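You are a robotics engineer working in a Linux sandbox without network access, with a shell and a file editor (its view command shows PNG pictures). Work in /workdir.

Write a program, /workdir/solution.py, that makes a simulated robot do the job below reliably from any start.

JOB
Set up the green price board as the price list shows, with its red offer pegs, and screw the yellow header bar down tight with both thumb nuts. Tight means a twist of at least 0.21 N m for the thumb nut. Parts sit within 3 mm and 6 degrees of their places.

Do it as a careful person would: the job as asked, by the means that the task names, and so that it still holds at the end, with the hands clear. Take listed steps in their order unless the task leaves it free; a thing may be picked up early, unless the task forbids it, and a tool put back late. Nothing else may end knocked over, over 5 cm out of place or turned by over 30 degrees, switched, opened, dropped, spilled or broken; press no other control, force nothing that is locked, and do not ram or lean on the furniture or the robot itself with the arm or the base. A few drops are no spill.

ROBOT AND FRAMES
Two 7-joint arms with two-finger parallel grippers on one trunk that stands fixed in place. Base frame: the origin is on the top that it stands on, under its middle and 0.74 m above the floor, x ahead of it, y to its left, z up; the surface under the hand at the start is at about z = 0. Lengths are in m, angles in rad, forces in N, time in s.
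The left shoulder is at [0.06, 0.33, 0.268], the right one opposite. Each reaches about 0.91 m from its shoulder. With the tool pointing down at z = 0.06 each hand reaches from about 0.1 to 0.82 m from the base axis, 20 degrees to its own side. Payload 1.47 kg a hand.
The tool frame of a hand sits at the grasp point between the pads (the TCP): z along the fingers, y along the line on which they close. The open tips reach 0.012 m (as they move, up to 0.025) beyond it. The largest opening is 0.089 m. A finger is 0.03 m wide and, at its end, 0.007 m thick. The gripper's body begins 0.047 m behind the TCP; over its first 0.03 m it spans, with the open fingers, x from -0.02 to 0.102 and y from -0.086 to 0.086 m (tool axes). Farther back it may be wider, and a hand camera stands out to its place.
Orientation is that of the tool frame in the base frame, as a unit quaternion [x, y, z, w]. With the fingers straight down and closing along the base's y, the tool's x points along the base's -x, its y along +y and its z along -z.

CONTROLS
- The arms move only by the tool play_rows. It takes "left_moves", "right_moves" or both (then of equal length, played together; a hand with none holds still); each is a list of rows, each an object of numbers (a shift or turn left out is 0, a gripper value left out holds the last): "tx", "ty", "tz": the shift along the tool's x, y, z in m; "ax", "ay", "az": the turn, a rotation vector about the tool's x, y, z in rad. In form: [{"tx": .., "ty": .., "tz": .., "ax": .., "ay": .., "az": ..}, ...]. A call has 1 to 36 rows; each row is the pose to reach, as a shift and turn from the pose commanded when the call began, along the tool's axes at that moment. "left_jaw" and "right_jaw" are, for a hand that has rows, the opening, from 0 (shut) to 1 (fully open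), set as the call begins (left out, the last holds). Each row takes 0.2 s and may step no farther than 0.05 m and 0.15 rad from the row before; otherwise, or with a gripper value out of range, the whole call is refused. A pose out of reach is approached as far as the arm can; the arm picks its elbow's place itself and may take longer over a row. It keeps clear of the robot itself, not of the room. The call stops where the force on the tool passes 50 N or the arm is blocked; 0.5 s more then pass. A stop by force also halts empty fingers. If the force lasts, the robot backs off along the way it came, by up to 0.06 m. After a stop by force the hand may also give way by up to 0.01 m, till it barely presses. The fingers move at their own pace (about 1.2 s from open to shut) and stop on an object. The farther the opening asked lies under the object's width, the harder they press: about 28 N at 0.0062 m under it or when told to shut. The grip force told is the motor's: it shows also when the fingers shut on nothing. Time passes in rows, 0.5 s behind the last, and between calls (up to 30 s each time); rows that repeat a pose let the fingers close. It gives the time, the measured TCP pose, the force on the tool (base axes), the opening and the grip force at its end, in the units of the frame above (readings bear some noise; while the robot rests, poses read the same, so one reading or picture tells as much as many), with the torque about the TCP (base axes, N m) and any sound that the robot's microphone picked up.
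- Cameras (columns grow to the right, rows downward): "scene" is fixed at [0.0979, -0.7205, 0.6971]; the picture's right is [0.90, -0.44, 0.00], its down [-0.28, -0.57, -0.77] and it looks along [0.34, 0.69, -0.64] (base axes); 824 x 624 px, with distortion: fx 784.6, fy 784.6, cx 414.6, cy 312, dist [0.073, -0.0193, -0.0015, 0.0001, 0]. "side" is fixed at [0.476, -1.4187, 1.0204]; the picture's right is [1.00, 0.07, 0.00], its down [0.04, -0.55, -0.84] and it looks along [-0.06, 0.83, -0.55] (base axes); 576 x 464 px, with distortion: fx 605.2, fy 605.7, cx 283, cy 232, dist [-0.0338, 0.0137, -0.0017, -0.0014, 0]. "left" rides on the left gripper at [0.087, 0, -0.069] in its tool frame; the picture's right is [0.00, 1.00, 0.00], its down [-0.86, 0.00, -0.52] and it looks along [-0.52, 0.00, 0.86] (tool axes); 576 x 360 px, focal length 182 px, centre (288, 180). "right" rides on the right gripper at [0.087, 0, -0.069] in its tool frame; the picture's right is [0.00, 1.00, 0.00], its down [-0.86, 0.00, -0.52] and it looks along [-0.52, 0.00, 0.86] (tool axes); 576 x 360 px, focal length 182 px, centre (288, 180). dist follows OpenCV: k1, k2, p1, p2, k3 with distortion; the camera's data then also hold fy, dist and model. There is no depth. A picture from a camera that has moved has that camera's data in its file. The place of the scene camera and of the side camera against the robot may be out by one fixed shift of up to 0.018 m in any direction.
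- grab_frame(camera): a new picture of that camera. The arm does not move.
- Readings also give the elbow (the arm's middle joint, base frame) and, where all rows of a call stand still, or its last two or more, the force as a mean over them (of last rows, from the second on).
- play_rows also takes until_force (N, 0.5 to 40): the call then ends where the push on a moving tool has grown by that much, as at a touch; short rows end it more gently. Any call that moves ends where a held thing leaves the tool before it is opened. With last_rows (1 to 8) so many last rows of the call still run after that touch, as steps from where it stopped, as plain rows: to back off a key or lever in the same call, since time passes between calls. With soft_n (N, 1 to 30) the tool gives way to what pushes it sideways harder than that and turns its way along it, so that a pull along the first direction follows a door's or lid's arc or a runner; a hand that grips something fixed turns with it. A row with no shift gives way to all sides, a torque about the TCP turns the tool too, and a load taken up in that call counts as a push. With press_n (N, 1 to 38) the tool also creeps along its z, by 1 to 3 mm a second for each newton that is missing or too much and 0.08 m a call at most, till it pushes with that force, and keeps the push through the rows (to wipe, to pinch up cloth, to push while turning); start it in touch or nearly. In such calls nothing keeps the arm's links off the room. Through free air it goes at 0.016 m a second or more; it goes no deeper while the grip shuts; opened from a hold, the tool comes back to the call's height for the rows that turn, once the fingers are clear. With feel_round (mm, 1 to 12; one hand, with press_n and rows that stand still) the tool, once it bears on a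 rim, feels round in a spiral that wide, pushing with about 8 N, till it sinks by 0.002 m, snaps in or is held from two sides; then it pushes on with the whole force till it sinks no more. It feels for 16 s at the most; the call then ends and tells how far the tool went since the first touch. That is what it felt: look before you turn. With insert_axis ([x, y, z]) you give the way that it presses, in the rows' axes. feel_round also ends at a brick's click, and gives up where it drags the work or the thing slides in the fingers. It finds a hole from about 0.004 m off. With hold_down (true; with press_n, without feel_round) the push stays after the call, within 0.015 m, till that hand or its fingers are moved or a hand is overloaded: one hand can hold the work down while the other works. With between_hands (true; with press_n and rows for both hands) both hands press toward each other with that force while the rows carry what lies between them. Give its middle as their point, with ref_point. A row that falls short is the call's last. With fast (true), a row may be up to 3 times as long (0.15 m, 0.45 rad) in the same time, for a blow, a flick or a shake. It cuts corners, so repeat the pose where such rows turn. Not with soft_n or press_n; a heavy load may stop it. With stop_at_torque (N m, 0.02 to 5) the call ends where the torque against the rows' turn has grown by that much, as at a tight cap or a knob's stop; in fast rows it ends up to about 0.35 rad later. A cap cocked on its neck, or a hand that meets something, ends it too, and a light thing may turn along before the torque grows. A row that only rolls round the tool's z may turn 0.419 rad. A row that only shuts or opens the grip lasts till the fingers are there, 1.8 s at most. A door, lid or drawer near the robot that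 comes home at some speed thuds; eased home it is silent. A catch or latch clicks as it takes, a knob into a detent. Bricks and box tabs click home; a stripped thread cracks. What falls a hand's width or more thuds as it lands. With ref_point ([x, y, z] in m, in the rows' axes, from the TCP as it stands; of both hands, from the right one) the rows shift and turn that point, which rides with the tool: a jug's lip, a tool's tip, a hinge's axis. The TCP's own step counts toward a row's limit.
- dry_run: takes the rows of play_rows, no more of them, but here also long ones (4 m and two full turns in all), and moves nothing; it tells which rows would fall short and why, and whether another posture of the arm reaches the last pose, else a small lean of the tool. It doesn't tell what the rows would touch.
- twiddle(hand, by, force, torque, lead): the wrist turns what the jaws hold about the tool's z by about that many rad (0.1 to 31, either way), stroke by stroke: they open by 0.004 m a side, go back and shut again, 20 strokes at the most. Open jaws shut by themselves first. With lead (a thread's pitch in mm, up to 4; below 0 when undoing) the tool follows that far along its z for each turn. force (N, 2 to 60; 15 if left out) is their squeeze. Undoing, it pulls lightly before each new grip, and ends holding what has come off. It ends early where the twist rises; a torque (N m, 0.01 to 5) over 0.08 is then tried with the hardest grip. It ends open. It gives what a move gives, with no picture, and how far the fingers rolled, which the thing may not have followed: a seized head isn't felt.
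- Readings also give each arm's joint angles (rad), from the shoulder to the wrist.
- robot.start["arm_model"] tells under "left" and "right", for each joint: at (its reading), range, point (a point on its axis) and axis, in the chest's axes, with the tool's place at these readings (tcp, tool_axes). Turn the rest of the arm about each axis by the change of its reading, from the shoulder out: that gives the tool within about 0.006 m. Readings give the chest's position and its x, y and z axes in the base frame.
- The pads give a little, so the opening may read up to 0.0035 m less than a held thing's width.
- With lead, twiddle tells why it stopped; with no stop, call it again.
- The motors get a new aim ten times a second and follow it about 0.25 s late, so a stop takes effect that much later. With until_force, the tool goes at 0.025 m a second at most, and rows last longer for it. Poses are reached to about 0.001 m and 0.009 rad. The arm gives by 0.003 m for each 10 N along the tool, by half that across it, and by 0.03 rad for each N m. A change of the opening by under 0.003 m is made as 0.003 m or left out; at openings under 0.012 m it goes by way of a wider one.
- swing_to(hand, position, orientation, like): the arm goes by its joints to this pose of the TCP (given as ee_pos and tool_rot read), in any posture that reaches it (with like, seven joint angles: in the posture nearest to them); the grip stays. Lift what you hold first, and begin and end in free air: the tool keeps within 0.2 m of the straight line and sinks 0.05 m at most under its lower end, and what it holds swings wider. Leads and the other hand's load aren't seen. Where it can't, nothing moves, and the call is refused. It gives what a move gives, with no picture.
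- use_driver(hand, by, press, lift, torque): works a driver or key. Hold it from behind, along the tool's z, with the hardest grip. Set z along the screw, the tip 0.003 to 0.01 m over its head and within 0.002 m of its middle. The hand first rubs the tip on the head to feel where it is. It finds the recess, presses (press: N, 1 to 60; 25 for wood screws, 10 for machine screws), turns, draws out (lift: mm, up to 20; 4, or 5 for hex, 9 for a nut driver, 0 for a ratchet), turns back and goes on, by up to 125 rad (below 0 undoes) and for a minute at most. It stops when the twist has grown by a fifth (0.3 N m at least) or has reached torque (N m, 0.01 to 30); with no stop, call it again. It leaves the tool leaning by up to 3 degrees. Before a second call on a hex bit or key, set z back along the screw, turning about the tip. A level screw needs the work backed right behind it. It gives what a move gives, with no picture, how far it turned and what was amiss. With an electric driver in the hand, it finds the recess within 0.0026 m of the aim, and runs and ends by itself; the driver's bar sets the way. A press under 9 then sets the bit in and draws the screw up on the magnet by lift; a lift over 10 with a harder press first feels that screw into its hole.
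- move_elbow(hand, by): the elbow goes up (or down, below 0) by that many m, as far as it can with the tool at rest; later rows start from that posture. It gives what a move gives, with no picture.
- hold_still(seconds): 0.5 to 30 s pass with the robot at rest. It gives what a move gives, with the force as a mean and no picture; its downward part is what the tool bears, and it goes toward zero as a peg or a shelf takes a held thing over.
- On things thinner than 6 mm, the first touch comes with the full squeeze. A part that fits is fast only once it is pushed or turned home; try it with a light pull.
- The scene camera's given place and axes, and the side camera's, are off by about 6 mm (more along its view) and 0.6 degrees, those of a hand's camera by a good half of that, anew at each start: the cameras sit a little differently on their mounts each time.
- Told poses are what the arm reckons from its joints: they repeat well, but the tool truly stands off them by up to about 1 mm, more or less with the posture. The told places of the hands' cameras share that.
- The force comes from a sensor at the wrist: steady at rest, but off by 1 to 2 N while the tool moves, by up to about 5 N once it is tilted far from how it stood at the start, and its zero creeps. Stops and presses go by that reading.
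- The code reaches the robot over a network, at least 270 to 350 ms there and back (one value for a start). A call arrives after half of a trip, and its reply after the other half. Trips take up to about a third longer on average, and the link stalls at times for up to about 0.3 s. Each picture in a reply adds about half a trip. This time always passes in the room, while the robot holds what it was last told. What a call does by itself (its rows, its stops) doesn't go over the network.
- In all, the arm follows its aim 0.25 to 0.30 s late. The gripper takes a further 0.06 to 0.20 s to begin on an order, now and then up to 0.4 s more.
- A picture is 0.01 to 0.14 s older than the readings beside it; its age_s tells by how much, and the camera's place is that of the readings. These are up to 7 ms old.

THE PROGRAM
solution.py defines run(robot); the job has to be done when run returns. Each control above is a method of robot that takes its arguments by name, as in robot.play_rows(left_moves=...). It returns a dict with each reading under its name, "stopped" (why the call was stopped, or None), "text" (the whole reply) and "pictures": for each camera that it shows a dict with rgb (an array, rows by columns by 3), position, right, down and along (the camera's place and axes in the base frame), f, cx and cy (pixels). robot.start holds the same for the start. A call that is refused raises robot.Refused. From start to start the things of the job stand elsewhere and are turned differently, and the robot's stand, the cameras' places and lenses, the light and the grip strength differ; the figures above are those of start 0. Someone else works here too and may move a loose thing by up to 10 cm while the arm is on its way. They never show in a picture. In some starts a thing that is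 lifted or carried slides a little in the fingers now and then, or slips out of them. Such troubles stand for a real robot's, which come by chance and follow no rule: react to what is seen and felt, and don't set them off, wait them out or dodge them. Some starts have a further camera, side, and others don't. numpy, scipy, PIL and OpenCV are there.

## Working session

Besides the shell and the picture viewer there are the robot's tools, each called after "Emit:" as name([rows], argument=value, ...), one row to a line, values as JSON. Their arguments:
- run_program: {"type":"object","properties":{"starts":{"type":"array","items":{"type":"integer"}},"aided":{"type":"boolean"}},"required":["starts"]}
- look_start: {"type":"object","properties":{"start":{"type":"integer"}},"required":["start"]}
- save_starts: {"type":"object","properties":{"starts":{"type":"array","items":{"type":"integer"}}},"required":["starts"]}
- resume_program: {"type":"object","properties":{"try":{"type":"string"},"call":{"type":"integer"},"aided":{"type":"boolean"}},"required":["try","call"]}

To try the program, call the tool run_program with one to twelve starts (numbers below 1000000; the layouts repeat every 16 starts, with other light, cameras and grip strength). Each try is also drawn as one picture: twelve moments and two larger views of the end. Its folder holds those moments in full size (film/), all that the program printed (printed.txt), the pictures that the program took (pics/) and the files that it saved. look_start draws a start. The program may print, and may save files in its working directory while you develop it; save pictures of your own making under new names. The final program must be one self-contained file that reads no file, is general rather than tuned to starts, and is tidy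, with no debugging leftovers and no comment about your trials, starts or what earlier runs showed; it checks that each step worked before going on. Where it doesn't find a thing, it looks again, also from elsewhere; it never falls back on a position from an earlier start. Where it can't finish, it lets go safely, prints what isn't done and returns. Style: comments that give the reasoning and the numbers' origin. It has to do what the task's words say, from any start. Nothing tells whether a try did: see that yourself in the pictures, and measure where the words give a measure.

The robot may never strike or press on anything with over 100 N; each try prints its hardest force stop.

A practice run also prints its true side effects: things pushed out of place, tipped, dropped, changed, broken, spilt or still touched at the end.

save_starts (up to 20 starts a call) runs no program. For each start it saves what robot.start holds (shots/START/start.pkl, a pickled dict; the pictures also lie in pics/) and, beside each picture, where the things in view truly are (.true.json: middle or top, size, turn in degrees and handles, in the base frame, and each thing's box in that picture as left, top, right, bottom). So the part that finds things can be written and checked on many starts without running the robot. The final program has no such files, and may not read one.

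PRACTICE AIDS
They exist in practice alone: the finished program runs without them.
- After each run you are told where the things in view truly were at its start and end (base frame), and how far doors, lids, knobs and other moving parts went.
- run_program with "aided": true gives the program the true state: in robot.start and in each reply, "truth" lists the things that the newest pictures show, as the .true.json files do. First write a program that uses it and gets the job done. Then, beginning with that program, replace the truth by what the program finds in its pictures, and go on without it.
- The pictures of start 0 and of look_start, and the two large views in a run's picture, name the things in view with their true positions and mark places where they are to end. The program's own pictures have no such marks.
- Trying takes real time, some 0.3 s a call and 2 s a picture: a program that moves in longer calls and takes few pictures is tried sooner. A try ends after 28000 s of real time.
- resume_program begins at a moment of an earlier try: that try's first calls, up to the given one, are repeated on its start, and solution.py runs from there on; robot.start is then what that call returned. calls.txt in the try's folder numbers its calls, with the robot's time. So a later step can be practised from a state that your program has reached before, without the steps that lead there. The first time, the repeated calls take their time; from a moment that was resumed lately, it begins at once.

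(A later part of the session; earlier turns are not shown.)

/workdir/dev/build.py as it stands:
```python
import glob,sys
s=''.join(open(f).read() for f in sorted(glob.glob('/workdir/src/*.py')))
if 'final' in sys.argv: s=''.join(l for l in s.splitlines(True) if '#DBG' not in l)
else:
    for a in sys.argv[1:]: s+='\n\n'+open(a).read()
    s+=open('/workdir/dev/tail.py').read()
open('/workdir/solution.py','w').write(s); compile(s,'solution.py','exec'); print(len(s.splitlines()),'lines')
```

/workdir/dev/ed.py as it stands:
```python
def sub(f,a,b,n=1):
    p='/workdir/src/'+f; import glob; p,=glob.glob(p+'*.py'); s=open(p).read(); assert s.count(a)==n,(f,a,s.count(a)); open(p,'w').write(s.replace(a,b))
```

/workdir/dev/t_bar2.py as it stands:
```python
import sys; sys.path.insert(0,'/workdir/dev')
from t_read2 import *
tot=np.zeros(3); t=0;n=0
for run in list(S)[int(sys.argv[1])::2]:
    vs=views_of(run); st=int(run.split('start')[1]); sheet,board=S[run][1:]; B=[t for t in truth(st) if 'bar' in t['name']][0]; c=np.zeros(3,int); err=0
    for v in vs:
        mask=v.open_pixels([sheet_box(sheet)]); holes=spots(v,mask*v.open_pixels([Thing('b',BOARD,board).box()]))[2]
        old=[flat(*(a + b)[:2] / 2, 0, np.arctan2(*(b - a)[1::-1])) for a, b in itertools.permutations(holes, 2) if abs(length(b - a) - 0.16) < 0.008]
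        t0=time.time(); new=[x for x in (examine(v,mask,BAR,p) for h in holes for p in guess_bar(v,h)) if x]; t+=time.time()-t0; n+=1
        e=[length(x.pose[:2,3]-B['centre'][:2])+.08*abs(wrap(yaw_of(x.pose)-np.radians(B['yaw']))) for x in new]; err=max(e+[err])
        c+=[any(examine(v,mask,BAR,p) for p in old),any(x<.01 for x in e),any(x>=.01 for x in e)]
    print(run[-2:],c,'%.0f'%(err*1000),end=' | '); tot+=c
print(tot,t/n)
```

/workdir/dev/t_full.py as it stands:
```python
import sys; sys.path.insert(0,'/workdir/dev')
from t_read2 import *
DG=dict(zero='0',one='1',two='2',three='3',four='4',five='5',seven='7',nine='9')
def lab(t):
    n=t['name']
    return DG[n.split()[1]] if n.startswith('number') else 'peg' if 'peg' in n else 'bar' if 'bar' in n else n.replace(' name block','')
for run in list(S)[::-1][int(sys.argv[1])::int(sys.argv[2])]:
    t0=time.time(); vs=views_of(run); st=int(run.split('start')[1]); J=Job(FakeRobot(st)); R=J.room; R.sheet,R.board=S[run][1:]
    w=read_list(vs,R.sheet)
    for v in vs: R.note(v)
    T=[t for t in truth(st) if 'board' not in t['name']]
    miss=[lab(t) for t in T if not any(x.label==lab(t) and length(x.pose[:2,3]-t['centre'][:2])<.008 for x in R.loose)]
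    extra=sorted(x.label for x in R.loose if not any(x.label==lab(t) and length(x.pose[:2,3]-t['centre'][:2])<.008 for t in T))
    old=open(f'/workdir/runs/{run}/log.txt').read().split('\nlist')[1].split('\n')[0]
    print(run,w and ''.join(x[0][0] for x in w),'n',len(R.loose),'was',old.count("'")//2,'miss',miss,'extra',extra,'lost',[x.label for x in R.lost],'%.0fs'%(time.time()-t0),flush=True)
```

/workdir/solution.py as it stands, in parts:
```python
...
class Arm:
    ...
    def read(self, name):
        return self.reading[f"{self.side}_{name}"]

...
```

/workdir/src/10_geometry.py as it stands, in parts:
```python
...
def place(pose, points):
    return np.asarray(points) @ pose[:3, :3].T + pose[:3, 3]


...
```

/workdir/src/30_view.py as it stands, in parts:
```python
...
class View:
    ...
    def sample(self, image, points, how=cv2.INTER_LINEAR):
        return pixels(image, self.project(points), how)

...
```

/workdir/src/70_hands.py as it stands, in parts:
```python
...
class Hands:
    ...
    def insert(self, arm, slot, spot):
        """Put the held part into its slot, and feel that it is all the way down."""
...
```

View /workdir/view/a.png

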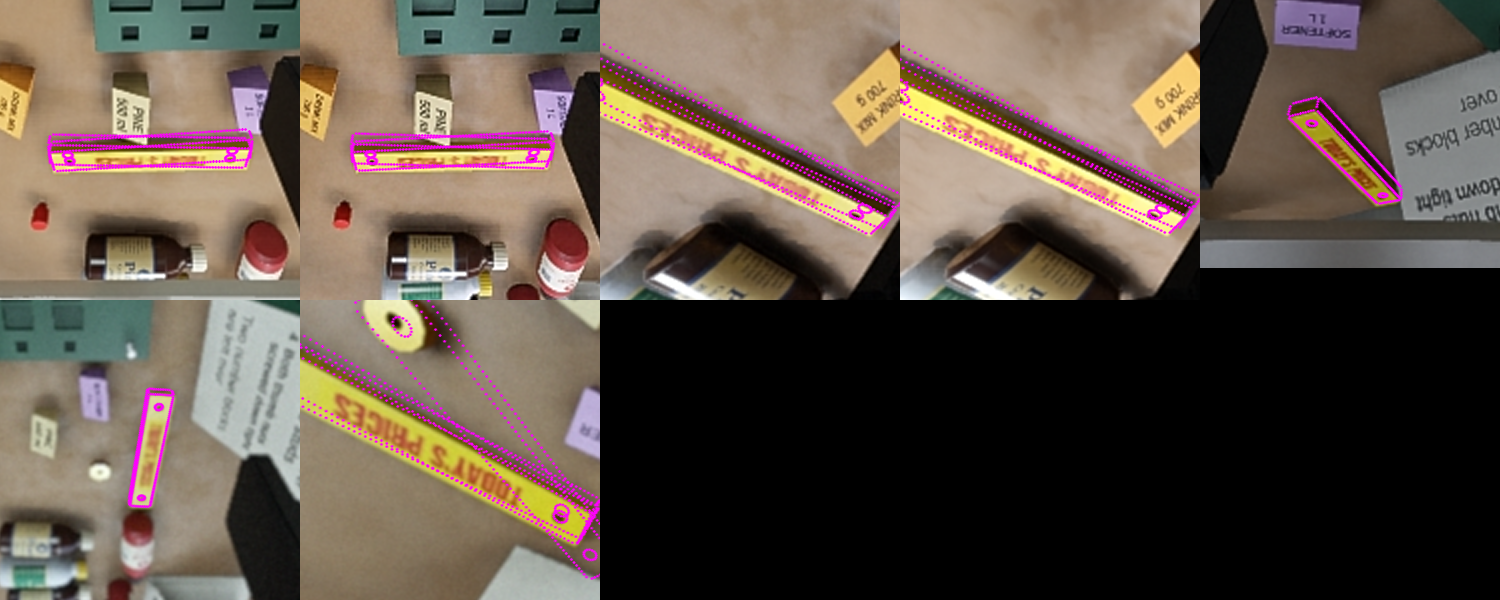

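```bash
cd /workdir; python - <<'E'
import sys; sys.path.insert(0,'/workdir/dev')
from ed import sub
sub('40','''    yellowness = view.sample(view.yellow, np.array([place(pose, margins) for pose in poses])).mean(1)
''','''    # Its walls are as yellow as its top, but darker.
    yellowness = view.sample(view.yellow * view.grey, np.array([place(pose, margins) for pose in poses])).mean(1)
''')
E
export OMP_NUM_THREADS=1 OPENBLAS_NUM_THREADS=1; (python dev/t_bar2.py 0 > /tmp/a.txt 2>&1 & python dev/t_bar2.py 1 > /tmp/b.txt 2>&1; wait); cat /tmp/a.txt /tmp/b.txt; (timeout 400 python dev/t_full.py 0 4 > /tmp/a.txt 2>&1 & timeout 400 python dev/t_full.py 1 4 > /tmp/b.txt 2>&1; wait); cat /tmp/a.txt /tmp/b.txt
```

```text
20 [4 6 0] 2 | 25 [3 7 0] 5 | 48 [2 9 0] 3 | 51 [2 5 0] 4 | 53 [4 4 0] 2 | 55 [2 3 0] 3 | 57 [4 8 0] 2 | 59 [1 4 0] 3 | 61 [4 6 0] 1 | 63 [3 6 0] 3 | 67 [2 5 0] 3 | 73 [4 8 0] 1 | 77 [4 6 0] 4 | 65 [4 6 0] 2 | 69 [4 4 0] 2 | 71 [1 2 0] 3 | 76 [0 3 0] 2 | 79 [3 6 0] 2 | 71 [1 2 0] 3 | 77 [4 6 0] 2 | [ 56. 106.   0.] 0.0402860563052328
22 [2 3 0] 3 | 26 [3 4 0] 3 | 50 [0 4 1] 255 | 52 [4 7 0] 2 | 54 [2 3 0] 3 | 56 [4 7 0] 4 | 58 [3 4 0] 2 | 60 [0 3 0] 2 | 62 [3 6 0] 4 | 66 [0 4 0] 2 | 72 [4 7 0] 2 | 75 [2 4 0] 2 | 64 [3 8 0] 10 | 68 [4 7 1] 253 | 70 [3 3 0] 1 | 74 [3 4 0] 2 | 78 [3 7 0] 2 | 66 [0 3 0] 2 | 74 [3 4 0] 3 | [46. 92.  2.] 0.035793173563230286
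040_start77 p120ps175d349p n 18 was 17 miss [] extra ['6', '8', 'nut'] lost [] 31s
038_start79 p120ps175d349p n 19 was 20 miss [] extra ['6', '8', 'nut', 'nut'] lost [] 28s
038_start71 p120ps175d349p n 19 was 18 miss [] extra ['6', '8', 'nut', 'nut'] lost [] 19s
  confirm 4 0.60 72 [415.95 330.97   0.   -87.17]
038_start65 p120ps175d349p n 19 was 19 miss ['3'] extra ['6', '8', 'nut', 'nut', 'peg'] lost ['4'] 31s
031_start73 p120ps175d349p n 19 was 19 miss [] extra ['6', '8', 'nut', 'nut'] lost [] 43s
029_start63 p120ps175d349p n 20 was 20 miss [] extra ['6', '8', 'nut', 'nut', 'peg'] lost [] 28s
029_start59 p120ps175d349p n 19 was 19 miss [] extra ['6', '8', 'nut', 'nut'] lost [] 34s
027_start55 p120ps175d349p n 19 was 19 miss [] extra ['6', '8', 'nut', 'nut'] lost [] 23s
027_start51 p120ps175d349p n 19 was 19 miss [] extra ['6', '8', 'nut', 'nut'] lost [] 34s
026_start25 p120ps175d349p n 19 was 34 miss [] extra ['6', '8', 'nut', 'nut'] lost [] 43s
040_start74 p120ps175d349p n 19 was 19 miss [] extra ['6', '8', 'nut', 'nut'] lost [] 31s
038_start78 p120ps175d349p n 19 was 19 miss [] extra ['6', '8', 'nut', 'nut'] lost [] 29s
038_start70 p120ps175d349p n 19 was 19 miss [] extra ['6', '8', 'nut', 'nut'] lost [] 27s
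038_start64 p120ps175d349p n 19 was 19 miss ['peg'] extra ['6', '8', 'nut', 'nut', 'peg'] lost [] 27s
031_start72 p120ps175d349p n 19 was 19 miss [] extra ['6', '8', 'nut', 'nut'] lost [] 38s
029_start62 p120ps175d349p n 19 was 19 miss [] extra ['6', '8', 'nut', 'nut'] lost [] 27s
029_start58 p120ps175d349p n 19 was 19 miss [] extra ['6', '8', 'nut', 'nut'] lost [] 29s
027_start54 p120ps175d349p n 19 was 19 miss [] extra ['6', '8', 'nut', 'nut'] lost [] 28s
027_start50 p120ps175d349p n 19 was 17 miss ['peg'] extra ['6', '8', 'nut', 'nut', 'peg'] lost [] 25s
026_start22 p120ps175d349p n 19 was 33 miss [] extra ['6', '8', 'nut', 'nut'] lost [] 27s
```

```bash
cd /workdir; python dev/build.py final; awk 'length>120' solution.py; grep -n "DBG\|log(\|keep(\|DEBUG\|pickle\|open(" solution.py; python -m pyflakes solution.py 2>&1 | head; sed -n 1,320p solution.py
```

```text
2248 lines
337:        self.tint = np.log(np.dstack([r + 6, g + 6]) / np.dstack([g + 6, b + 6]))
796:# log(red / green) and log(green / blue), less those of the table; for vivid things, their paler spots.
python3.13: No module named pyflakes
"""Set up the price board as the price list shows, and screw its header bar down.

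Only the two hand cameras are used: they can be brought close, and be calibrated on the board.

1. Survey: find the board and the list, read the list, and find the parts and what else stands about.
2. Work through the list's steps: name and number blocks, offer pegs, header bar, thumb nuts. Each
   part is seen again just before it is taken, measured in the hand over its place, put in by feel,
   and checked in pictures once its step is through. The nuts are turned till the wrist feels
   enough twist.
3. A part that was moved or has slipped is looked for, stood up or turned over if need be, and
   taken again.
"""

import contextlib
import itertools
from collections import namedtuple

import cv2
import numpy as np
from scipy import ndimage
from scipy.linalg import block_diag
from scipy.spatial.transform import Rotation

MM = 0.001
inv = np.linalg.inv


class Trouble(Exception):
    """A step did not work out."""


class BoardTrouble(Trouble):
    """The board, or what is on it, is not as it was last seen."""


class Blocked(Trouble):
    """An arm has met something on its way, or would."""


class Slipped(Trouble):
    """A part has left the fingers, at the pose that it bears."""

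    def __init__(self, thing):
        super().__init__(f"the {thing.label} slipped out of the fingers")
        self.thing = thing


# --------------------------------------------------------------------------------------
# Poses are 4 x 4 matrices. A thing's own frame has its origin in the middle of its foot,
# x along the way its print reads, y toward the top of the print, and z up.
# --------------------------------------------------------------------------------------

def frame(position=(0, 0, 0), turn=(0, 0, 0)):
    pose = np.eye(4)
    pose[:3, :3] = Rotation.from_rotvec(turn).as_matrix()
    pose[:3, 3] = position
    return pose


def from_axes(position, axes):
    return frame(position, Rotation.from_matrix(np.transpose(axes)).as_rotvec())


def flat(x, y, z=0.0, yaw=0.0):
    return frame((x, y, z), (0, 0, yaw))


def tool_pose(x, y, z, yaw, tilt=0.0):
    """Fingers down, the camera looking along yaw; tilt below 0 lifts its gaze."""
    return flat(x, y, z, yaw) @ np.diag([-1.0, 1, -1, 1]) @ frame(turn=(0, tilt, 0))


def lifted(pose, height):
    return frame((0, 0, height)) @ pose


def place(pose, points):
    return np.asarray(points) @ pose[:3, :3].T + pose[:3, 3]


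def turn_of(pose):
    return Rotation.from_matrix(pose[..., :3, :3]).as_rotvec()


def yaw_of(pose):
    return np.arctan2(-pose[0, 1], pose[1, 1])


def wrap(angle):
    return (angle + np.pi) % (2 * np.pi) - np.pi


def length(vectors):
    return np.linalg.norm(vectors, axis=-1)


def unit(vectors):
    return vectors / np.maximum(length(vectors), 1e-12)[..., None]


def gap(a, b):
    """Distance and angle between two poses."""
    step = inv(a) @ b
    return length(step[:3, 3]), length(turn_of(step))


def line(a, b, step=0.02):
    """Poses on the straight way from a to b, without a."""
    move = inv(a) @ b
    distance, angle = gap(a, b)
    count = int(max(distance / step, angle / 0.14)) + 1
    return np.array([a @ frame(move[:3, 3] * t, turn_of(move) * t)
                     for t in np.arange(1, count + 1) / count])


def grid(*axes):
    return np.stack(np.meshgrid(*axes, indexing="ij"), -1)


def box_corners(xs, ys, zs):
    return grid(xs, ys, zs).reshape(-1, 3)


# --------------------------------------------------------------------------------------
# The things of the job. Sizes come from fitting these shapes to close pictures of them.
# --------------------------------------------------------------------------------------

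UP = np.array([0.0, 0.0, 1.0])


def oblong(x, y, z, width, depth):
    return np.array([(x + a * width / 2, y + b * depth / 2, z)
                     for a, b in ((-1, -1), (1, -1), (1, 1), (-1, 1))])


def circle(x, y, z, radius, count=24):
    angles = np.arange(count) * 2 * np.pi / count
    return np.stack([x + radius * np.cos(angles), y + radius * np.sin(angles), np.full(count, z)], 1)


def rim(corners, normal=UP):
    """Edges (start, end, normal on either side, smooth) of a figure on a level face."""
    return [(a, b, normal, normal, False) for a, b in zip(corners, np.roll(corners, -1, 0))]


def prism(foot, top, smooth=False):
    """Edges of a prism; the upright ones of a smooth prism show only where it turns away."""
    lid = unit(np.cross(top[1] - top[0], top[2] - top[1]))
    sides = unit(np.cross(np.roll(foot, -1, 0) - foot, UP))
    edges = []
    for i in range(len(foot)):
        edges += [(top[i - 1], top[i], lid, sides[i - 1], False),
                  (foot[i - 1], foot[i], -UP, sides[i - 1], False),
                  (foot[i], top[i], sides[i - 1], sides[i], smooth)]
    return edges


class Shape:
    """A size in mm, and points spread along the edges that a picture can show."""

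    def __init__(self, size, edges, spacing=2.0):
        self.size, self.edges = np.array(size) * MM, edges
        rows = []
        for a, b, one, other, smooth in edges:
            count = max(1, int(length(b - a) / spacing))
            rows += [np.r_[(a + t * (b - a)) * MM, unit(b - a), one, other, smooth]
                     for t in (np.arange(count) + 1) / (count + 1)]
        self.points, self.along, self.one, self.other, smooth = np.split(np.array(rows), [3, 6, 9, 12], 1)
        self.smooth = smooth[:, 0] > 0
        self.middle = UP * self.size[2] / 2

    def showing(self, eye, silhouette=False):
        one, other = (((eye - self.points) * normal).sum(1) > 0 for normal in (self.one, self.other))
        return np.where(self.smooth | silhouette, one != other, one | other)


class Knob(Shape):
    """A round head on a thinner stem, which the head hides from above."""

    def __init__(self, width, top_width, height, stem_width, stem_height, marks=()):
        self.radius, self.neck = width / 2 * MM, stem_height * MM
        head = prism(circle(0, 0, stem_height, width / 2), circle(0, 0, height, top_width / 2), True)
        stem = prism(*(circle(0, 0, z, stem_width / 2, 12) for z in (0, stem_height)), True)
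        super().__init__((width, width, height), head + stem[1::3] + stem[2::3] + list(marks))

    def showing(self, eye, silhouette=False):
        rays, below = eye - self.points, self.neck - self.points[:, 2]
        crossing = self.points + rays * (below / np.maximum(rays[:, 2], 1e-6))[:, None]
        return super().showing(eye, silhouette) & ((below < 1e-6) | (length(crossing[:, :2]) > self.radius))


def wedge(width):
    foot = oblong(0, 0, 0, width, 30)
    return Shape((width, 30, 32), prism(foot, foot + np.outer([20, 20, 32, 32], UP)))


ROWS, NAME_X, DIGIT_X, PEG_X = (22, -30, -82), -62, (-12, 19, 50), 83
STUDS = ((-80, 87), (80, 87))
BOARD_TOP, POCKET_FLOOR, STUD_TOP = 18 * MM, 11 * MM, 45 * MM
POCKETS = [oblong(x, y, 18, width, depth) for y in ROWS for x, width, depth in
           [(NAME_X, 57.3, 31.2), (PEG_X, 13, 13)] + [(x, 27.3, 31.2) for x in DIGIT_X]]
BOARD = Shape((200, 218, 18), prism(oblong(0, 0, 0, 200, 218), oblong(0, 0, 18, 200, 218))
              + sum(map(rim, POCKETS), []), spacing=4)
STUD = Shape((8, 8, 27), prism(circle(0, 0, 10, 4), circle(0, 0, 26, 4), True))
NUMBER, NAME = wedge(26), wedge(56)
PEG = Knob(18.7, 18, 24, 11.2, 8)
NUT = Knob(27.4, 27.4, 16, 15.4, 4.6, rim(circle(0, 0, 16, 4.2, 12)) + rim(circle(0, 0, 0, 4.2, 12), -UP))
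BAR = Shape((196, 30, 12), prism(oblong(0, 0, 0, 196, 30), oblong(0, 0, 12, 196, 30))
            + sum((rim(circle(x, 0, 12, 4.6, 16)) + rim(circle(x, 0, 0, 4.6, 16), -UP) for x, _ in STUDS), []),
            spacing=3)

# The upper faces alone: all that shows of a part among others on the board.
LIDS = {shape: Shape(shape.size / MM, [edge for edge in shape.edges if edge[2][2] > 0.9])
        for shape in (NUMBER, NAME, PEG, NUT, BAR)}

SLOPE = frame((0, 0, 26 * MM), (np.arctan2(12, 30), 0, 0))  # a block's printed face


def rests(shape):
    """The ways in which a part can lie on the table, upright first."""
    quarter = np.pi / 2
    if isinstance(shape, Knob):
        turns = [(0, 0, 0), (0, 2 * quarter, 0), (0, quarter, 0)]
    elif shape is BAR:
        turns = [(k * quarter, 0, 0) for k in (0, 2, 1, 3)]
    else:
        turns = [(0, 0, 0), (2 * quarter - turn_of(SLOPE)[0], 0, 0), *circle(0, 0, 0, quarter, 4)]
    for turn in turns:
        points = place(frame(turn=turn), shape.points)
        yield frame(-np.r_[(points.min(0) + points.max(0))[:2] / 2, points[:, 2].min()], turn)


# The price list leans back by 30 degrees. On its sheet, x runs to the right from the middle
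# and y up from the foot; the picture of the board has three rows of tiles and a header.
LEAN = frame(turn=(np.radians(60), 0, 0))
LIST_ROWS, LIST_NAME_X, LIST_DIGIT_X, LIST_PEG_X = (161, 101.8, 42.6), -142, (-85.2, -50, -14.8), 22.5
LIST_PANEL, LIST_HEADER = oblong(-71.5, 135.5, 0, 227, 247), oblong(-71.5, 232.5, 0, 220, 35)
LIST_TILES = [oblong(x, y, 0, width, 41.5) for y in LIST_ROWS for x, width in
              [(LIST_NAME_X, 64)] + [(x, 31.3) for x in LIST_DIGIT_X]]
SHEET = Shape((420, 302, 4), sum(map(rim, LIST_TILES + [LIST_PANEL]), []), spacing=6)

# The list stands on a plate 0.2 m deep at the table's far edge, and behind that is the wall.
WALL_BEHIND_LIST = 0.21

# A box that takes up room: the pose of its middle, and half its size.
Box = namedtuple("Box", "pose half")


class Thing:
    """A part; score tells how well it matched a picture, and seen_from how far off that was taken."""

    def __init__(self, label, shape, pose, score=0.0, seen_from=0.0):
        self.label, self.shape, self.pose, self.score, self.seen_from = label, shape, pose, score, seen_from

    def box(self):
        return Box(self.pose @ frame(self.shape.middle), self.shape.size / 2)

    def middle(self):
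        return self.box().pose[:3, 3]

    def carried(self, pose):
        """The same part, in the frame in which its own frame has that pose."""
        return Thing(self.label, self.shape, pose @ self.pose)

    def stands(self):
        """Upright on the table, as all parts are at the start."""
        return self.pose[2, 2] > 0.99 and abs(self.pose[2, 3]) < 3 * MM

    def overlaps(self, other):
        return min(distance_to(self.box(), other.middle()), distance_to(other.box(), self.middle())) < 6 * MM


def sheet_box(sheet):
    return Box(sheet @ frame((0, SHEET.size[1] / 2, -SHEET.size[2] / 2)), SHEET.size / 2)


def distance_to(box, points):
    """Distance of points from a box; below 0 inside it."""
    beyond = np.abs(place(inv(box.pose), points)) - box.half
    return length(np.maximum(beyond, 0)) + np.minimum(beyond.max(-1), 0)


def hull_of(box, margin=0.0):
    return place(box.pose, box_corners(*np.outer(box.half + margin, (-1, 1))))


# --------------------------------------------------------------------------------------
# The hand, in the tool's frame, as measured in pictures taken by the other hand
# --------------------------------------------------------------------------------------

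FULL_OPENING = 0.089


def tip_reach(opening):
    """The fingers swing on 55 mm links: their tips reach 25 mm beyond the TCP, and 12 mm when open."""
    return np.sqrt(0.055 ** 2 - (opening / 2 - 0.009) ** 2) - 0.0299


def finger_boxes(opening):
    """Tip, shank and knuckle of both fingers, each as its ranges in x, y and z."""
    tip, pad = tip_reach(opening), opening / 2
    parts = [(0.015, 0.0, 0.007, 0.0, 0.009), (0.015, 0.0, 0.013, 0.009, 0.045),
             (0.013, 0.0, 0.033, 0.045, 0.066), (0.008, 0.0, 0.052, 0.066, 0.095)]
    return [((-x, x), (side * (pad + inner), side * (pad + outer)), (tip - low, tip - high))
            for side in (-1, 1) for x, inner, outer, low, high in parts]


def hand_points(opening):
    """Points on the fingers, the body, the camera and the box opposite to it."""
    points = []
    for index, (xs, ys, zs) in enumerate(finger_boxes(opening)):
        across, up = ((11, 2), (11, 4), (3, 2), (2, 3))[index % 4]
        points.append(box_corners(np.linspace(*xs, across), ys, np.linspace(*zs, up)))
    points += [box_corners((-0.02, 0.02), (-0.04, 0, 0.04), [-0.047]),
               box_corners((-0.034, 0.034), (-0.052, 0, 0.052), (-0.062, -0.11)),
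               box_corners((0.074, 0.09), (-0.014, 0.014), [-0.06]),
               box_corners([0.106], (-0.014, 0.014), (-0.075, -0.1)),
               box_corners([-0.06], (-0.017, 0.017), (-0.08, -0.13))]
    return np.vstack(points)
```

```bash
cd /workdir; sed -n '425,527p;612,960p' solution.py
```

```text
    moved, correction = np.zeros(12), np.eye(4)
    cameras = [view.camera for view in views]
    for reach in reaches:
        found, count = [], 0
        for view, mask, camera in zip(views, masks, cameras):
            view.camera = camera @ correction
            eye = place(inv(pose), view.camera[:3, 3])
            use = shape.showing(eye, reach > 4) & (view.sample(mask, place(pose, shape.points), 0) > 0)
            if use.any():
                points = shape.points[use]
                image = 50 * view.green[..., None] if shape is BOARD and reach > 4 else view.rgb
                uv, normal, strength = nearest_edges(view, image, place(pose, points),
                                                     shape.along[use] @ pose[:3, :3].T, reach)
                # Grain makes steps of about 3 grey levels.
                good = strength > 4
                found.append((view, camera, points[good], uv[good], normal[good]))
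                count += use.sum()
            view.camera = camera
        if count < 8:
            return Fit(pose, 0.0, count, correction)
        for _ in range(3):
            misses, rates = [], []
            for view, camera, points, uv, normal in found:
                to_camera = inv(camera @ correction) @ pose
                seen = place(to_camera, points)
                slope = seen[:, :2] / seen[:, 2:]
                misses.append(((uv - slope * view.focal - view.centre) * normal).sum(1))
                pull = np.c_[normal, -(slope * normal).sum(1)] * view.focal / seen[:, 2:]
                own = pull @ to_camera[:3, :3]
                rates.append(np.hstack([own, np.cross(points, own), -pull, -np.cross(seen, pull)]))
            miss, rate = np.concatenate(misses), np.vstack(rates)
            spread = max(0.4, reach / 3)
            weight = 1 / (spread ** 2 + miss ** 2)
            step = np.linalg.solve((rate.T * weight) @ rate + stiffness, (rate.T * weight) @ miss - stiffness @ moved)
            moved += step
            pose = pose @ frame(step[:3], step[3:6])
            correction = correction @ frame(step[6:9], step[9:])
    return Fit(pose, (np.abs(miss) < 0.7).sum() / count, count, correction)


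# --------------------------------------------------------------------------------------
# Finding the price list and the board, the two green things
# --------------------------------------------------------------------------------------

def search_green(views, masks, points, weights, ranges, steps):
    """The x, y and yaw at which the points with a weight above 0 fall on green and the others don't."""
    maps = [view.green * mask for view, mask in zip(views, masks)]
    steps = np.array(steps)
    for _ in range(4):
        candidates = grid(*[np.arange(low, high, step) for (low, high), step in zip(ranges, steps)])
        scores = np.zeros(candidates.shape[:3])
        for k, yaw in enumerate(candidates[0, 0, :, 2]):
            spots = (candidates[:, :, k] * (1, 1, 0))[:, :, None] + place(flat(0, 0, 0, yaw), points)
            scores[:, :, k] = sum(view.sample(green, spots, 0) for view, green in zip(views, maps)) @ weights
        x, y, yaw = best = candidates[np.unravel_index(scores.argmax(), scores.shape)]
        ranges, steps = np.c_[best - 2 * steps, best + 2.1 * steps], steps / 2
    return flat(x, y, 0, yaw), scores.max()


def within(corners, points):
    return ((points >= corners.min(0)) & (points <= corners.max(0)))[:, :2].all(1)


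def find_sheet(views, board):
    """The price list's sheet, anywhere on the table in front and facing the robot; or None."""
    points = box_corners(np.linspace(-200, 100, 18), np.linspace(20, 280, 14), [0.0])
    green = within(LIST_PANEL, points) & ~np.any([within(tile, points) for tile in LIST_TILES + [LIST_HEADER]], 0)
    weights = np.where(green, 1 / green.sum(), -1 / (~green).sum())
    masks = [view.open_pixels([Thing("board", BOARD, board).box()]) for view in views]
    foot, score = search_green(views, masks, place(LEAN, points * MM), weights,
                               [(0.3, 0.8), (-0.4, 0.45), (-2.2, -0.9)], (0.014, 0.014, 0.1))
    return foot @ LEAN if score > 1 else None


def fit_sheet(views, rough):
    """The tiles lie 4 mm apart, so a fit that starts that far off takes one edge for the next."""
    masks = [view.open_pixels() for view in views]
    fits = [fit(views, masks, SHEET, rough @ frame((x * MM, 0, 0)), (0.01, 0.01, 0.002, 0.005, 0.005, 0.05),
                (4, 4, 3, 2, 1.2))
            for x in (-5, 0, 5)]
    return max(fits, key=lambda each: each.support).pose


def find_board(views):
    """The board's place, up to a half turn; or None."""
    corners = oblong(0, 0, 18, 200, 218)
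    points, weights = [], []
    # Points at several distances inside and outside of the outline guide wide and fine steps alike.
    for a, b in zip(corners, np.roll(corners, -1, 0)):
        for t, inward in zip(np.linspace(0.05, 0.95, 20), itertools.cycle((2, -16, 8, -4, 25, -2, 16, -8, 4, -25))):
            points.append(a + t * (b - a) + inward * unit(np.cross(UP, b - a)))
            weights.append(np.sign(inward) / 40)
    pose, score = search_green(views, [view.open_pixels() for view in views], np.array(points) * MM,
                               weights, [(0.1, 0.65), (-0.4, 0.45), (0, np.pi)], (0.014, 0.014, 0.13))
    return pose if score > 1 else None


def fit_board(views, rough, blockers, mount=FIXED):
    """Of the ways round that the board may lie, the one whose pockets match."""
    masks = [view.open_pixels(blockers) for view in views]
    fits = [fit(views, masks, BOARD, rough @ flat(0, 0, 0, turn), ON_TABLE, (14, 8, 5, 3, 2, 1.2), mount)
            for turn in (0, np.pi)]
    return max(fits, key=lambda each: each.support)
|  .##+ .##..##..#+ +#+ +#..#+  +##.     .. +##.    +#.    +#. ++ .#. ++. ++ .+.    . .++. |
|  .##+  ##..##..## +#+ +#++##. .##.     ##. ##.    +#.    +#+ ++ .#..++. ++ .+.   .#. ++. |
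|  .##+  ##..##..#+ +#+.+#####. .##      +#. ##.    +#.    +#+ ++ .#..++. ++ .+.   .+. .+. |
|  .##+  ###### .#####+.##..##. .##      +#++#+     +#.    +#+ ++ .#+ ++++++ .++++..+++++. |
|  .##+  .####+ .#####..##  +#. .##.     .####+     +#.    +#+ +#..#+ .+##+. .#+++. ++##+  |
|   .+.   ....  .....  ...  ...  ..        ...      ..     ... ..  ..   ..   .....    .    |
|                                                                                          |"""}

PRINT_CELL = 1.25 * MM


class Lettering:
    """The prints that one shape can bear, on the face whose pose in the shape's frame is given."""

    def __init__(self, face, columns, rows, labels, least, stray=5):
        self.face, self.window, self.labels, self.least = face, (rows, columns), list(labels) * 2, least
        self.stray = stray  # by how many cells the darkest spot may lie off the print's middle
        inks = {}
        for names, text in PRINTS.items():
            lines = [row.split("|")[1:-1] for row in text.strip().split("\n")]
            for name, art in zip(names, zip(*lines)):
                inks[name] = np.float32([[" .+#".index(mark) for mark in row] for row in art])
        papers = []
        # Each print is kept sharp and blurred; else a far 9 or 0 would look most like an 8.
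        for blur, label in itertools.product((0.8, 1.6), labels):
            margins = [((size - part) // 2,) * 2 for size, part in zip(self.window, inks[label].shape)]
            papers.append(-cv2.GaussianBlur(np.pad(inks[label], margins), (0, 0), blur))
        papers = np.reshape(papers, (len(papers), -1))
        self.papers = unit(papers - papers.mean(1, keepdims=True))

    def compare(self, view, mask, face, slack=1, scale=1.0):
        """The best matching print within slack cells of a face: correlation, label and shift."""
        rows, columns = (np.arange(size + 2 * slack) - (size - 1) / 2 - slack for size in self.window)
        cell = PRINT_CELL * scale
        uv = view.project(place(face, grid(-rows, columns, [0.0])[:, :, 0][..., [1, 0, 2]] * cell))
        patch, seen = pixels(view.smooth(cell, face[:3, 3]), uv), pixels(mask, uv, 0) > 0
        if seen[slack:-slack, slack:-slack].mean() < 0.7 or unit(view.eye - face[:3, 3]) @ face[:3, 2] < 0.3:
            return 0.0, None, np.zeros(3)
        patch = (patch - np.median(patch[seen])) * seen
        windows = np.lib.stride_tricks.sliding_window_view(patch, self.window).reshape(-1, self.papers.shape[1])
        spreads = np.einsum("ij,ij->i", windows, windows) - windows.sum(1) ** 2 / windows.shape[1]
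        scores = windows @ self.papers.T / np.sqrt(np.maximum(spreads, 1))[:, None]
        best, label = np.unravel_index(scores.argmax(), scores.shape)
        down, right = np.array(divmod(best, 2 * slack + 1)) - slack
        return scores.max(), self.labels[label], np.array([right, -down, 0]) * cell


# The fraction is the least correlation that counts: between those of true and of chance matches.
LETTERING = {NUMBER: Lettering(SLOPE, 18, 24, "0123456789", 0.88),
             NAME: Lettering(SLOPE, 42, 24, ("pine", "softener", "drink mix"), 0.78, stray=16),
             BAR: Lettering(frame((0, 0, 12 * MM)), 96, 20, ["bar"], 0.78)}

# How yellow the names' faces are (cream, lilac, orange), as the log of green over blue. White paper has 0.
FACE_TINTS = {"pine": (0.08, 0.45), "softener": (-1.0, -0.08), "drink mix": (0.35, 2.0)}


def freedom_of(shape):
    """How an upright part may move in a fit: a round one has no heading."""
    return ON_TABLE if shape in LETTERING else ON_TABLE[:5] + FIXED[5:]


def guess_block(view, mask, shape, point):
    """Turn a block about a spot of print until its face matches: correlation and pose."""
    lettering = LETTERING[shape]

    def matches(pose, yaws, slack):
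        for turned in (pose @ flat(0, 0, 0, yaw) for yaw in np.radians(yaws)):
            score, _, shift = lettering.compare(view, mask, turned @ SLOPE, slack)
            # The face slopes, so the match is followed along the line of sight to the face's true height.
            ray = place(turned @ SLOPE, shift) - view.eye
            yield score, flat(*(view.eye + ray * (SLOPE[2, 3] - view.eye[2]) / ray[2])[:2], 0, yaw_of(turned))

    rough = sorted(matches(flat(*point[:2]), np.arange(0, 360, 10), lettering.stray), key=lambda match: -match[0])
    return max((match for _, pose in rough[:3] for match in matches(pose, (-4, 0, 4), 2)), key=lambda match: match[0])


def guess_bar(view, hole):
    """The bar runs from a hole in the way in which the picture stays yellow; its print may face either side."""
    poses = [flat(*hole[:2], 0, yaw) @ frame((abs(STUDS[0][0]) * MM, 0, 0)) for yaw in np.radians(np.arange(360))]
    margins = box_corners(np.arange(-60, 91, 10), (-11, 11), [12]) * MM
    # Its walls are as yellow as its top, but darker.
    yellowness = view.sample(view.yellow * view.grey, np.array([place(pose, margins) for pose in poses])).mean(1)
    return [poses[yellowness.argmax()] @ flat(0, 0, 0, turn) for turn in (0, np.pi)]


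def hue_contrast(view, mask, shape, pose):
    """For a peg or a nut: the redness or yellowness of its top, and how much less lies round it."""
    hue, radius = view.red if shape is PEG else view.yellow, shape.size[0] / 2 / MM
    top = place(pose, circle(0, 0, shape.size[2] / MM, radius - 3.5) * MM)
    middle = view.project(top).mean(0)
    outline = view.project(place(pose, shape.points[shape.showing(place(inv(pose), view.eye), True)]))
    around = middle + (outline - middle) * 1.15 + 2 * unit(outline - middle)
    if view.sample(mask, top, 0).mean() < 0.7:
        return 0.0, 0.0
    # Glare may bleach the top, but then not the side.
    inside = max(np.median(view.sample(hue, top)), np.percentile(pixels(hue, middle + (outline - middle) * 0.8), 70))
    return inside, inside - np.percentile(pixels(hue, around), 65)


def examine(view, mask, shape, pose):
    """Fit a shape near a pose and see what it is. None if it is not there."""
    if shape in LETTERING:
        found = fit([view], [mask], shape, pose, freedom_of(shape), (3, 2, 1.2))
        face = found.pose @ LETTERING[shape].face
        match, label, _ = LETTERING[shape].compare(view, mask, face)
        low, high = FACE_TINTS.get(label, (-np.inf, np.inf))
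        tint = np.median(view.sample(view.tint, place(face, circle(0, 0, 0, 12 * MM)))[:, 1])
        good = match > LETTERING[shape].least and match + found.support > 1.45 and low < tint < high
    else:
        found = fit([view], [mask], shape, pose, freedom_of(shape), (5, 3, 2, 1.2))
        label = "peg" if shape is PEG else "nut"
        inside, match = hue_contrast(view, mask, shape, found.pose)
        good = inside > 0.3 and match > 0.15 and found.support > 0.65 and match + found.support > 1.08
    if good:
        return Thing(label, shape, found.pose, match + found.support, length(view.eye - found.pose[:3, 3]))


def spots(view, mask):
    """Where a picture has print, red discs and holes in yellow, seen as from above."""
    cell = 1.5 * MM
    points = grid(*[view.eye[k] + np.arange(-0.33, 0.33, cell) for k in (0, 1)], [0.02])[:, :, 0]
    usable = view.sample(mask, points, 0) * (length(points - view.eye) < min(0.45, 2 * view.eye[2]))
    grey, red, yellow = (view.sample(image, points) for image in (view.grey, view.red, view.yellow))

    def peaks(image, least, height):
        rays = points[(image == ndimage.maximum_filter(image, 13)) & (image * usable > least)] - view.eye
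        return view.eye + rays * (height - view.eye[2]) / rays[:, 2:]

    paper = cv2.morphologyEx(grey, cv2.MORPH_CLOSE, np.ones((6, 6), np.uint8))
    # A block's shaded wall is a dark line too, but unlike print it has something lighter beside it.
    lightest = paper > 0.85 * cv2.dilate(paper, np.ones((9, 9), np.uint8))
    ink = np.clip((paper - grey) / (paper + 20) - 0.05, 0, 1) * lightest * usable
    ring = np.uint8(np.abs(length(grid(*[np.arange(-7, 8) * cell] * 2)) - 8.5 * MM) < 1.2 * MM)
    holes = ((1 - cv2.GaussianBlur(grey, (0, 0), 1.2) / (cv2.erode(grey, ring) + 1))
             * (cv2.erode(yellow, ring) > 0.2))
    return (peaks(cv2.GaussianBlur(ink, (0, 0), 4.5), 0.015, 26 * MM),
            peaks(cv2.GaussianBlur(red, (0, 0), 4), 0.3, 18 * MM), peaks(holes, 0.12, 14 * MM))


def find_parts(view, known, blockers, board):
    """The parts that stand on the table in a picture; known ones are looked for where they were."""
    mask = view.open_pixels(blockers)
    prints, reds, holes = spots(view, mask * view.open_pixels([board]))
    guesses = [(thing.shape, thing.pose) for thing in known]
    for point in prints:
        for shape in (NUMBER, NAME):
            score, pose = guess_block(view, mask, shape, point)
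            guesses += [(shape, pose)] * int(score > LETTERING[shape].least - 0.12)
    guesses += [(PEG, flat(*point[:2])) for point in reds] + [(NUT, flat(*point[:2])) for point in holes]
    guesses += [(BAR, pose) for point in holes for pose in guess_bar(view, point)]
    things = []
    found = filter(None, (examine(view, mask, shape, pose) for shape, pose in guesses))
    for thing in sorted(found, key=lambda each: -each.score):
        if not any(thing.overlaps(other) for other in things):
            things.append(thing)
    return things


def read_list(views, sheet):
    """What the list shows: (label, x, y in mm on the board) for each block and peg; None if unclear."""
    masks, wanted = [view.open_pixels() for view in views], []
    for list_y, y in zip(LIST_ROWS, ROWS):
        for shape, list_x, x in zip((NAME, NUMBER, NUMBER, NUMBER), (LIST_NAME_X,) + LIST_DIGIT_X, (NAME_X,) + DIGIT_X):
            # A tile is 1.28 times as high as a block's face; long names are shrunk to fit its width.
            face = sheet @ frame((list_x * MM, list_y * MM, 0))
            score, label, _ = max((LETTERING[shape].compare(view, mask, face, 2, scale) for scale in (1.17, 1.23, 1.28)
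                                   for view, mask in zip(views, masks)), key=lambda match: match[0])
            # There is only one block of each name.
            if score < 0.6 or shape is NAME and any(label == other for other, _, _ in wanted):
                return None
            wanted.append((label, x, y))
        dot = place(sheet, circle(LIST_PEG_X, list_y, 0, 6) * MM)
        reds = [np.median(view.sample(view.red, dot)) for view, mask in zip(views, masks)
                if view.sample(mask, dot, 0).all()]
        if not reds:
            return None
        wanted += [("peg", PEG_X, y)] * int(np.median(reds) > 0.25)
    return wanted


# --------------------------------------------------------------------------------------
# Finding a part that has fallen, and may lie any way round and on top of others
# --------------------------------------------------------------------------------------

# log(red / green) and log(green / blue), less those of the table; for vivid things, their paler spots.
TINTS = {"table": (0, 0), "board": (-0.6, -0.09), "number": (-0.19, -0.2), "pine": (-0.14, 0.03),
         "softener": (0, -0.5), "drink mix": (0.2, 0.5), "peg": (0.7, -0.08), "nut": (0.05, 1.0), "bar": (0.05, 1.0)}
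LOOK_ALIKES = ({"nut", "bar", "drink mix"}, {"bar", "peg"})  # brass in the shade, and red print
SURE = 0.7  # true poses get 0.7 to 0.95 of their edges matched, and chance ones up to 0.65


def evidence(view, room, label):
    """1 where a picture has a part's colour, -1 where it has another, 0 where known things interfere."""
    def kind(name):
        return name if name in TINTS else "number"

    alike = {kind(label)}.union(*(group for group in LOOK_ALIKES if label in group))
    tints = view.tint - room.table_tint(view)
    misses = {name: length(tints - tint) for name, tint in TINTS.items()}
    others = np.min([miss for name, miss in misses.items() if name not in alike], 0)
    signs = np.clip((others - misses[kind(label)]) / 0.06, -1, 1).astype(np.float32)
    signs[(view.grey < 25) & (signs < 0) & (view.green < 0)] = 0  # too dark to have a colour
    signs = cv2.morphologyEx(signs, cv2.MORPH_CLOSE, np.ones((4, 4), np.uint8))
    for thing in room.parts():
        covered = np.zeros(signs.shape, np.uint8)
        view.paint(covered, place(thing.pose, thing.shape.points))
        covered = cv2.dilate(covered, np.ones((3, 3), np.uint8)) > 0
        signs[covered] = np.maximum(signs[covered], 0) * (kind(thing.label) not in alike)
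    return signs * view.open_pixels([sheet_box(room.sheet)])


def likely_poses(shape, filled, point, count=10):
    """Unlike poses near a point that keep a shape within the space that the pictures allow."""
    chance, cell = np.random.default_rng(0), 2 * MM
    steps = np.arange(-1, 1, cell / (shape.size[0] + 0.02)) * (shape.size[0] + 0.02)
    heights = np.arange(-0.01, 0.1, cell)
    volume = ndimage.gaussian_filter(filled(grid(point[0] + steps, point[1] + steps, heights)), 0.8)
    origin = np.array([point[0] + steps[0], point[1] + steps[0], heights[0]])
    probes = shape.points[chance.permutation(len(shape.points))[:60]] - shape.middle
    probes -= MM * np.sign(probes)

    def merit(turns, middles):
        cells = (probes @ turns.as_matrix().transpose(0, 2, 1) + middles[:, None] - origin) / cell
        values = ndimage.map_coordinates(volume, np.moveaxis(cells, 2, 0), order=0, cval=-1)
        # Of two poses that fit alike, the lower one is the likelier.
        return values.mean(1) - 3 * middles[:, 2]

    turns = Rotation.from_quat(chance.normal(size=(20000, 4)))
    middles = point + chance.normal(size=(20000, 3)) * (0.2 * shape.size[0], 0.2 * shape.size[0], 4 * MM)
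    best = np.argsort(-merit(turns, middles))[:120]
    turns, middles = turns[best], middles[best]
    for spread in np.geomspace(4 * MM, 0.7 * MM, 8):
        parents = np.repeat(np.arange(120), 40)
        nudges = chance.normal(size=(len(parents), 6)) * spread * (np.arange(len(parents)) % 40 > 0)[:, None]
        turns = turns[parents] * Rotation.from_rotvec(nudges[:, 3:] / (length(shape.size) - shape.size) / 1.2)
        middles = middles[parents] + nudges[:, :3]
        merits = merit(turns, middles).reshape(120, 40)
        best = np.arange(120) * 40 + merits.argmax(1)
        turns, middles = turns[best], middles[best]
    poses, axes = [], slice(0 if shape in LETTERING else 2, 3)
    for k in np.argsort(-merits.max(1)):
        pose = frame(middles[k], turns[k].as_rotvec()) @ frame(-shape.middle)
        if len(poses) < count and all(np.abs(pose - other)[:3, axes].max() > 0.3 for other in poses):
            poses.append(pose)
    return poses


def rival_poses(shape, pose, floors):
    """Poses that take up nearly the same space as a given one: turned over, or come to rest."""
    turns = Rotation.create_group("O" if shape is NUMBER else "D4" if shape is NAME else "D2", "X")
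    poses = [pose @ frame(shape.middle, turn) @ frame(-shape.middle) for turn in turns.as_rotvec()]
    x, y, _ = place(pose, shape.middle)
    level = pose[:3, np.abs(pose[2, :3]).argmin()]
    for floor, rest in itertools.product(floors, rests(shape)):
        count = 4 if shape in LETTERING else 1 if abs(rest[2, 2]) > 0.9 else 8
        yaws = np.arctan2(level[1], level[0]) + np.arange(count) * 2 * np.pi / count
        poses += [flat(x, y, floor, yaw) @ rest for yaw in yaws]
    return poses


def best_pose(views, masks, lost, filled, fits):
    """Of several fits, the one that explains most: edges, colour and print."""
    shape, most = lost.shape, max(each.count for each in fits) + 1

    def merit(match):
        inner = place(match.pose, shape.middle + 0.9 * (shape.points - shape.middle))
        # Where nothing else tells, a part is the way up that it was.
        total = ((match.support - 0.4) * match.count / most + 0.3 * filled(inner).mean()
                 + 0.03 * match.pose[:3, 2] @ lost.pose[:3, 2])
        if shape in LETTERING:
            prints = [LETTERING[shape].compare(view, mask, match.pose @ LETTERING[shape].face, 2)
                      for view, mask in zip(views, masks)]
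            scores = [score * (label == lost.label) for score, label, _ in prints if label]
            total += 0.4 * (max(scores) - 0.5) if scores else 0
        return total

    return max(sorted(fits, key=lambda each: -each.support)[:20], key=merit)


def find_fallen(views, room, lost):
    """The best match for a lost part within 25 cm of where it was; its score is its edges' support.

    Colour tells which space it may take up in all pictures at once, and edges tell the rest.
    """
    shape, maps = lost.shape, [evidence(view, room, lost.label) for view in views]
    masks = [view.open_pixels([sheet_box(room.sheet)]) for view in views]
    # The board counts as solid up to the floors of its pockets.
    solids = [Box(room.board, BOARD.size / 2 * (1, 1, 0) + UP * POCKET_FLOOR)] + [each.box() for each in room.parts()]

    def filled(points):
        signs = np.array([view.sample(signs, points, 0) for view, signs in zip(views, maps)])
        share = (signs.sum(0) + np.minimum(signs, 0).sum(0)) / np.maximum(np.abs(signs).sum(0), 3)
        share, hopeful = np.where(points[..., 2] < -MM, -1, np.maximum(share, -1)), share > -1
        for box in solids:
            share[hopeful] = np.where(distance_to(box, points[hopeful]) < -3 * MM, -1, share[hopeful])
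        return share

    def settle(poses):
        return [fit(views, masks, shape, pose, ANY_WAY, (4, 3, 2, 1.2)) for pose in poses]

    steps, (x, y, _) = np.arange(-0.25, 0.25, 4 * MM), lost.middle()
    points = grid(x + steps, y + steps, np.arange(2 * MM, 0.075, 4 * MM))
    bulk = ndimage.gaussian_filter(np.maximum(filled(points), 0), 1.6, mode="constant")
    peaks = (bulk == ndimage.maximum_filter(bulk, 9 if shape is not BAR else 41)) & (bulk > 0.15)
    points, bulk = points[peaks], bulk[peaks]
    # Near places come first, and those where something tall stood before come last.
    bulk *= np.exp(-length(points - (x, y, 0)) / 0.2) / (1 + 2 * (room.height_at(points) > 0.08))
    best = Thing(lost.label, shape, lost.pose)
    for peak in points[np.argsort(-bulk)[:4]]:
        floors = (POCKET_FLOOR, BOARD_TOP) if distance_to(room.board_box(), peak * (1, 1, 0)) < 0 else (0,)
        fits = settle(likely_poses(shape, filled, peak))
        for _ in range(2):
            match = best_pose(views, masks, lost, filled, fits)
            fits += settle(rival_poses(shape, match.pose, floors))
            if gap(match.pose, best_pose(views, masks, lost, filled, fits).pose)[0] < 2 * MM:
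                break
        match = best_pose(views, masks, lost, filled, fits)
        if match.support > best.score and filled(place(match.pose, shape.middle[None]))[0] > -0.5:
            best = Thing(lost.label, shape, squared(shape, match.pose), match.support)
        if best.score > SURE:
            break
    return best


def squared(shape, pose):
    """A pose rid of small errors if it stands on the table; a round part's with its y axis level."""
    if Thing(None, shape, pose).stands():
        return flat(*place(pose, shape.middle)[:2], 0, yaw_of(pose) * (shape in LETTERING))
    if shape in LETTERING:
        return pose
    axis = pose[:3, 2]
    level = unit(np.cross(UP, axis + (1e-6, 0, 0)))
    return from_axes(pose[:3, 3], [np.cross(level, axis), level, axis])


def in_place(views, room, thing):
    """Whether the upper face of a part on the board shows within 3 mm of its place, and rightly printed."""
    lid, masks = LIDS[thing.shape], [room.mask_for(view, thing) for view in views]
    freedom = ANY_WAY if thing.shape in LETTERING else ANY_WAY[:3] + FIXED[3:]
    found = fit(views, masks, lid, thing.pose, freedom, (4, 3, 2, 1.2))
    miss = length(place(found.pose, lid.points) - place(thing.pose, lid.points)).max()
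    score, label = 1, thing.label
    if thing.shape in LETTERING:
        lettering = LETTERING[thing.shape]
        score, label, _ = max((lettering.compare(view, mask, found.pose @ lettering.face, 2)
                               for view, mask in zip(views, masks)), key=lambda match: match[0])
    return found.support > 0.55 and miss < 3 * MM and score > 0.6 and (label == thing.label or score < 0.88)
```

```bash
cd /workdir; ls; wc -l solution.py; cp solution.py /tmp/sol_before.py; python dev/build.py final; cmp solution.py /tmp/sol_before.py && echo same; python -c "import ast;ast.parse(open('solution.py').read())"
```

```text
dev
exp
pics
runs
shots
solution.py
src
start0
view
2248 solution.py
2248 lines
same
```

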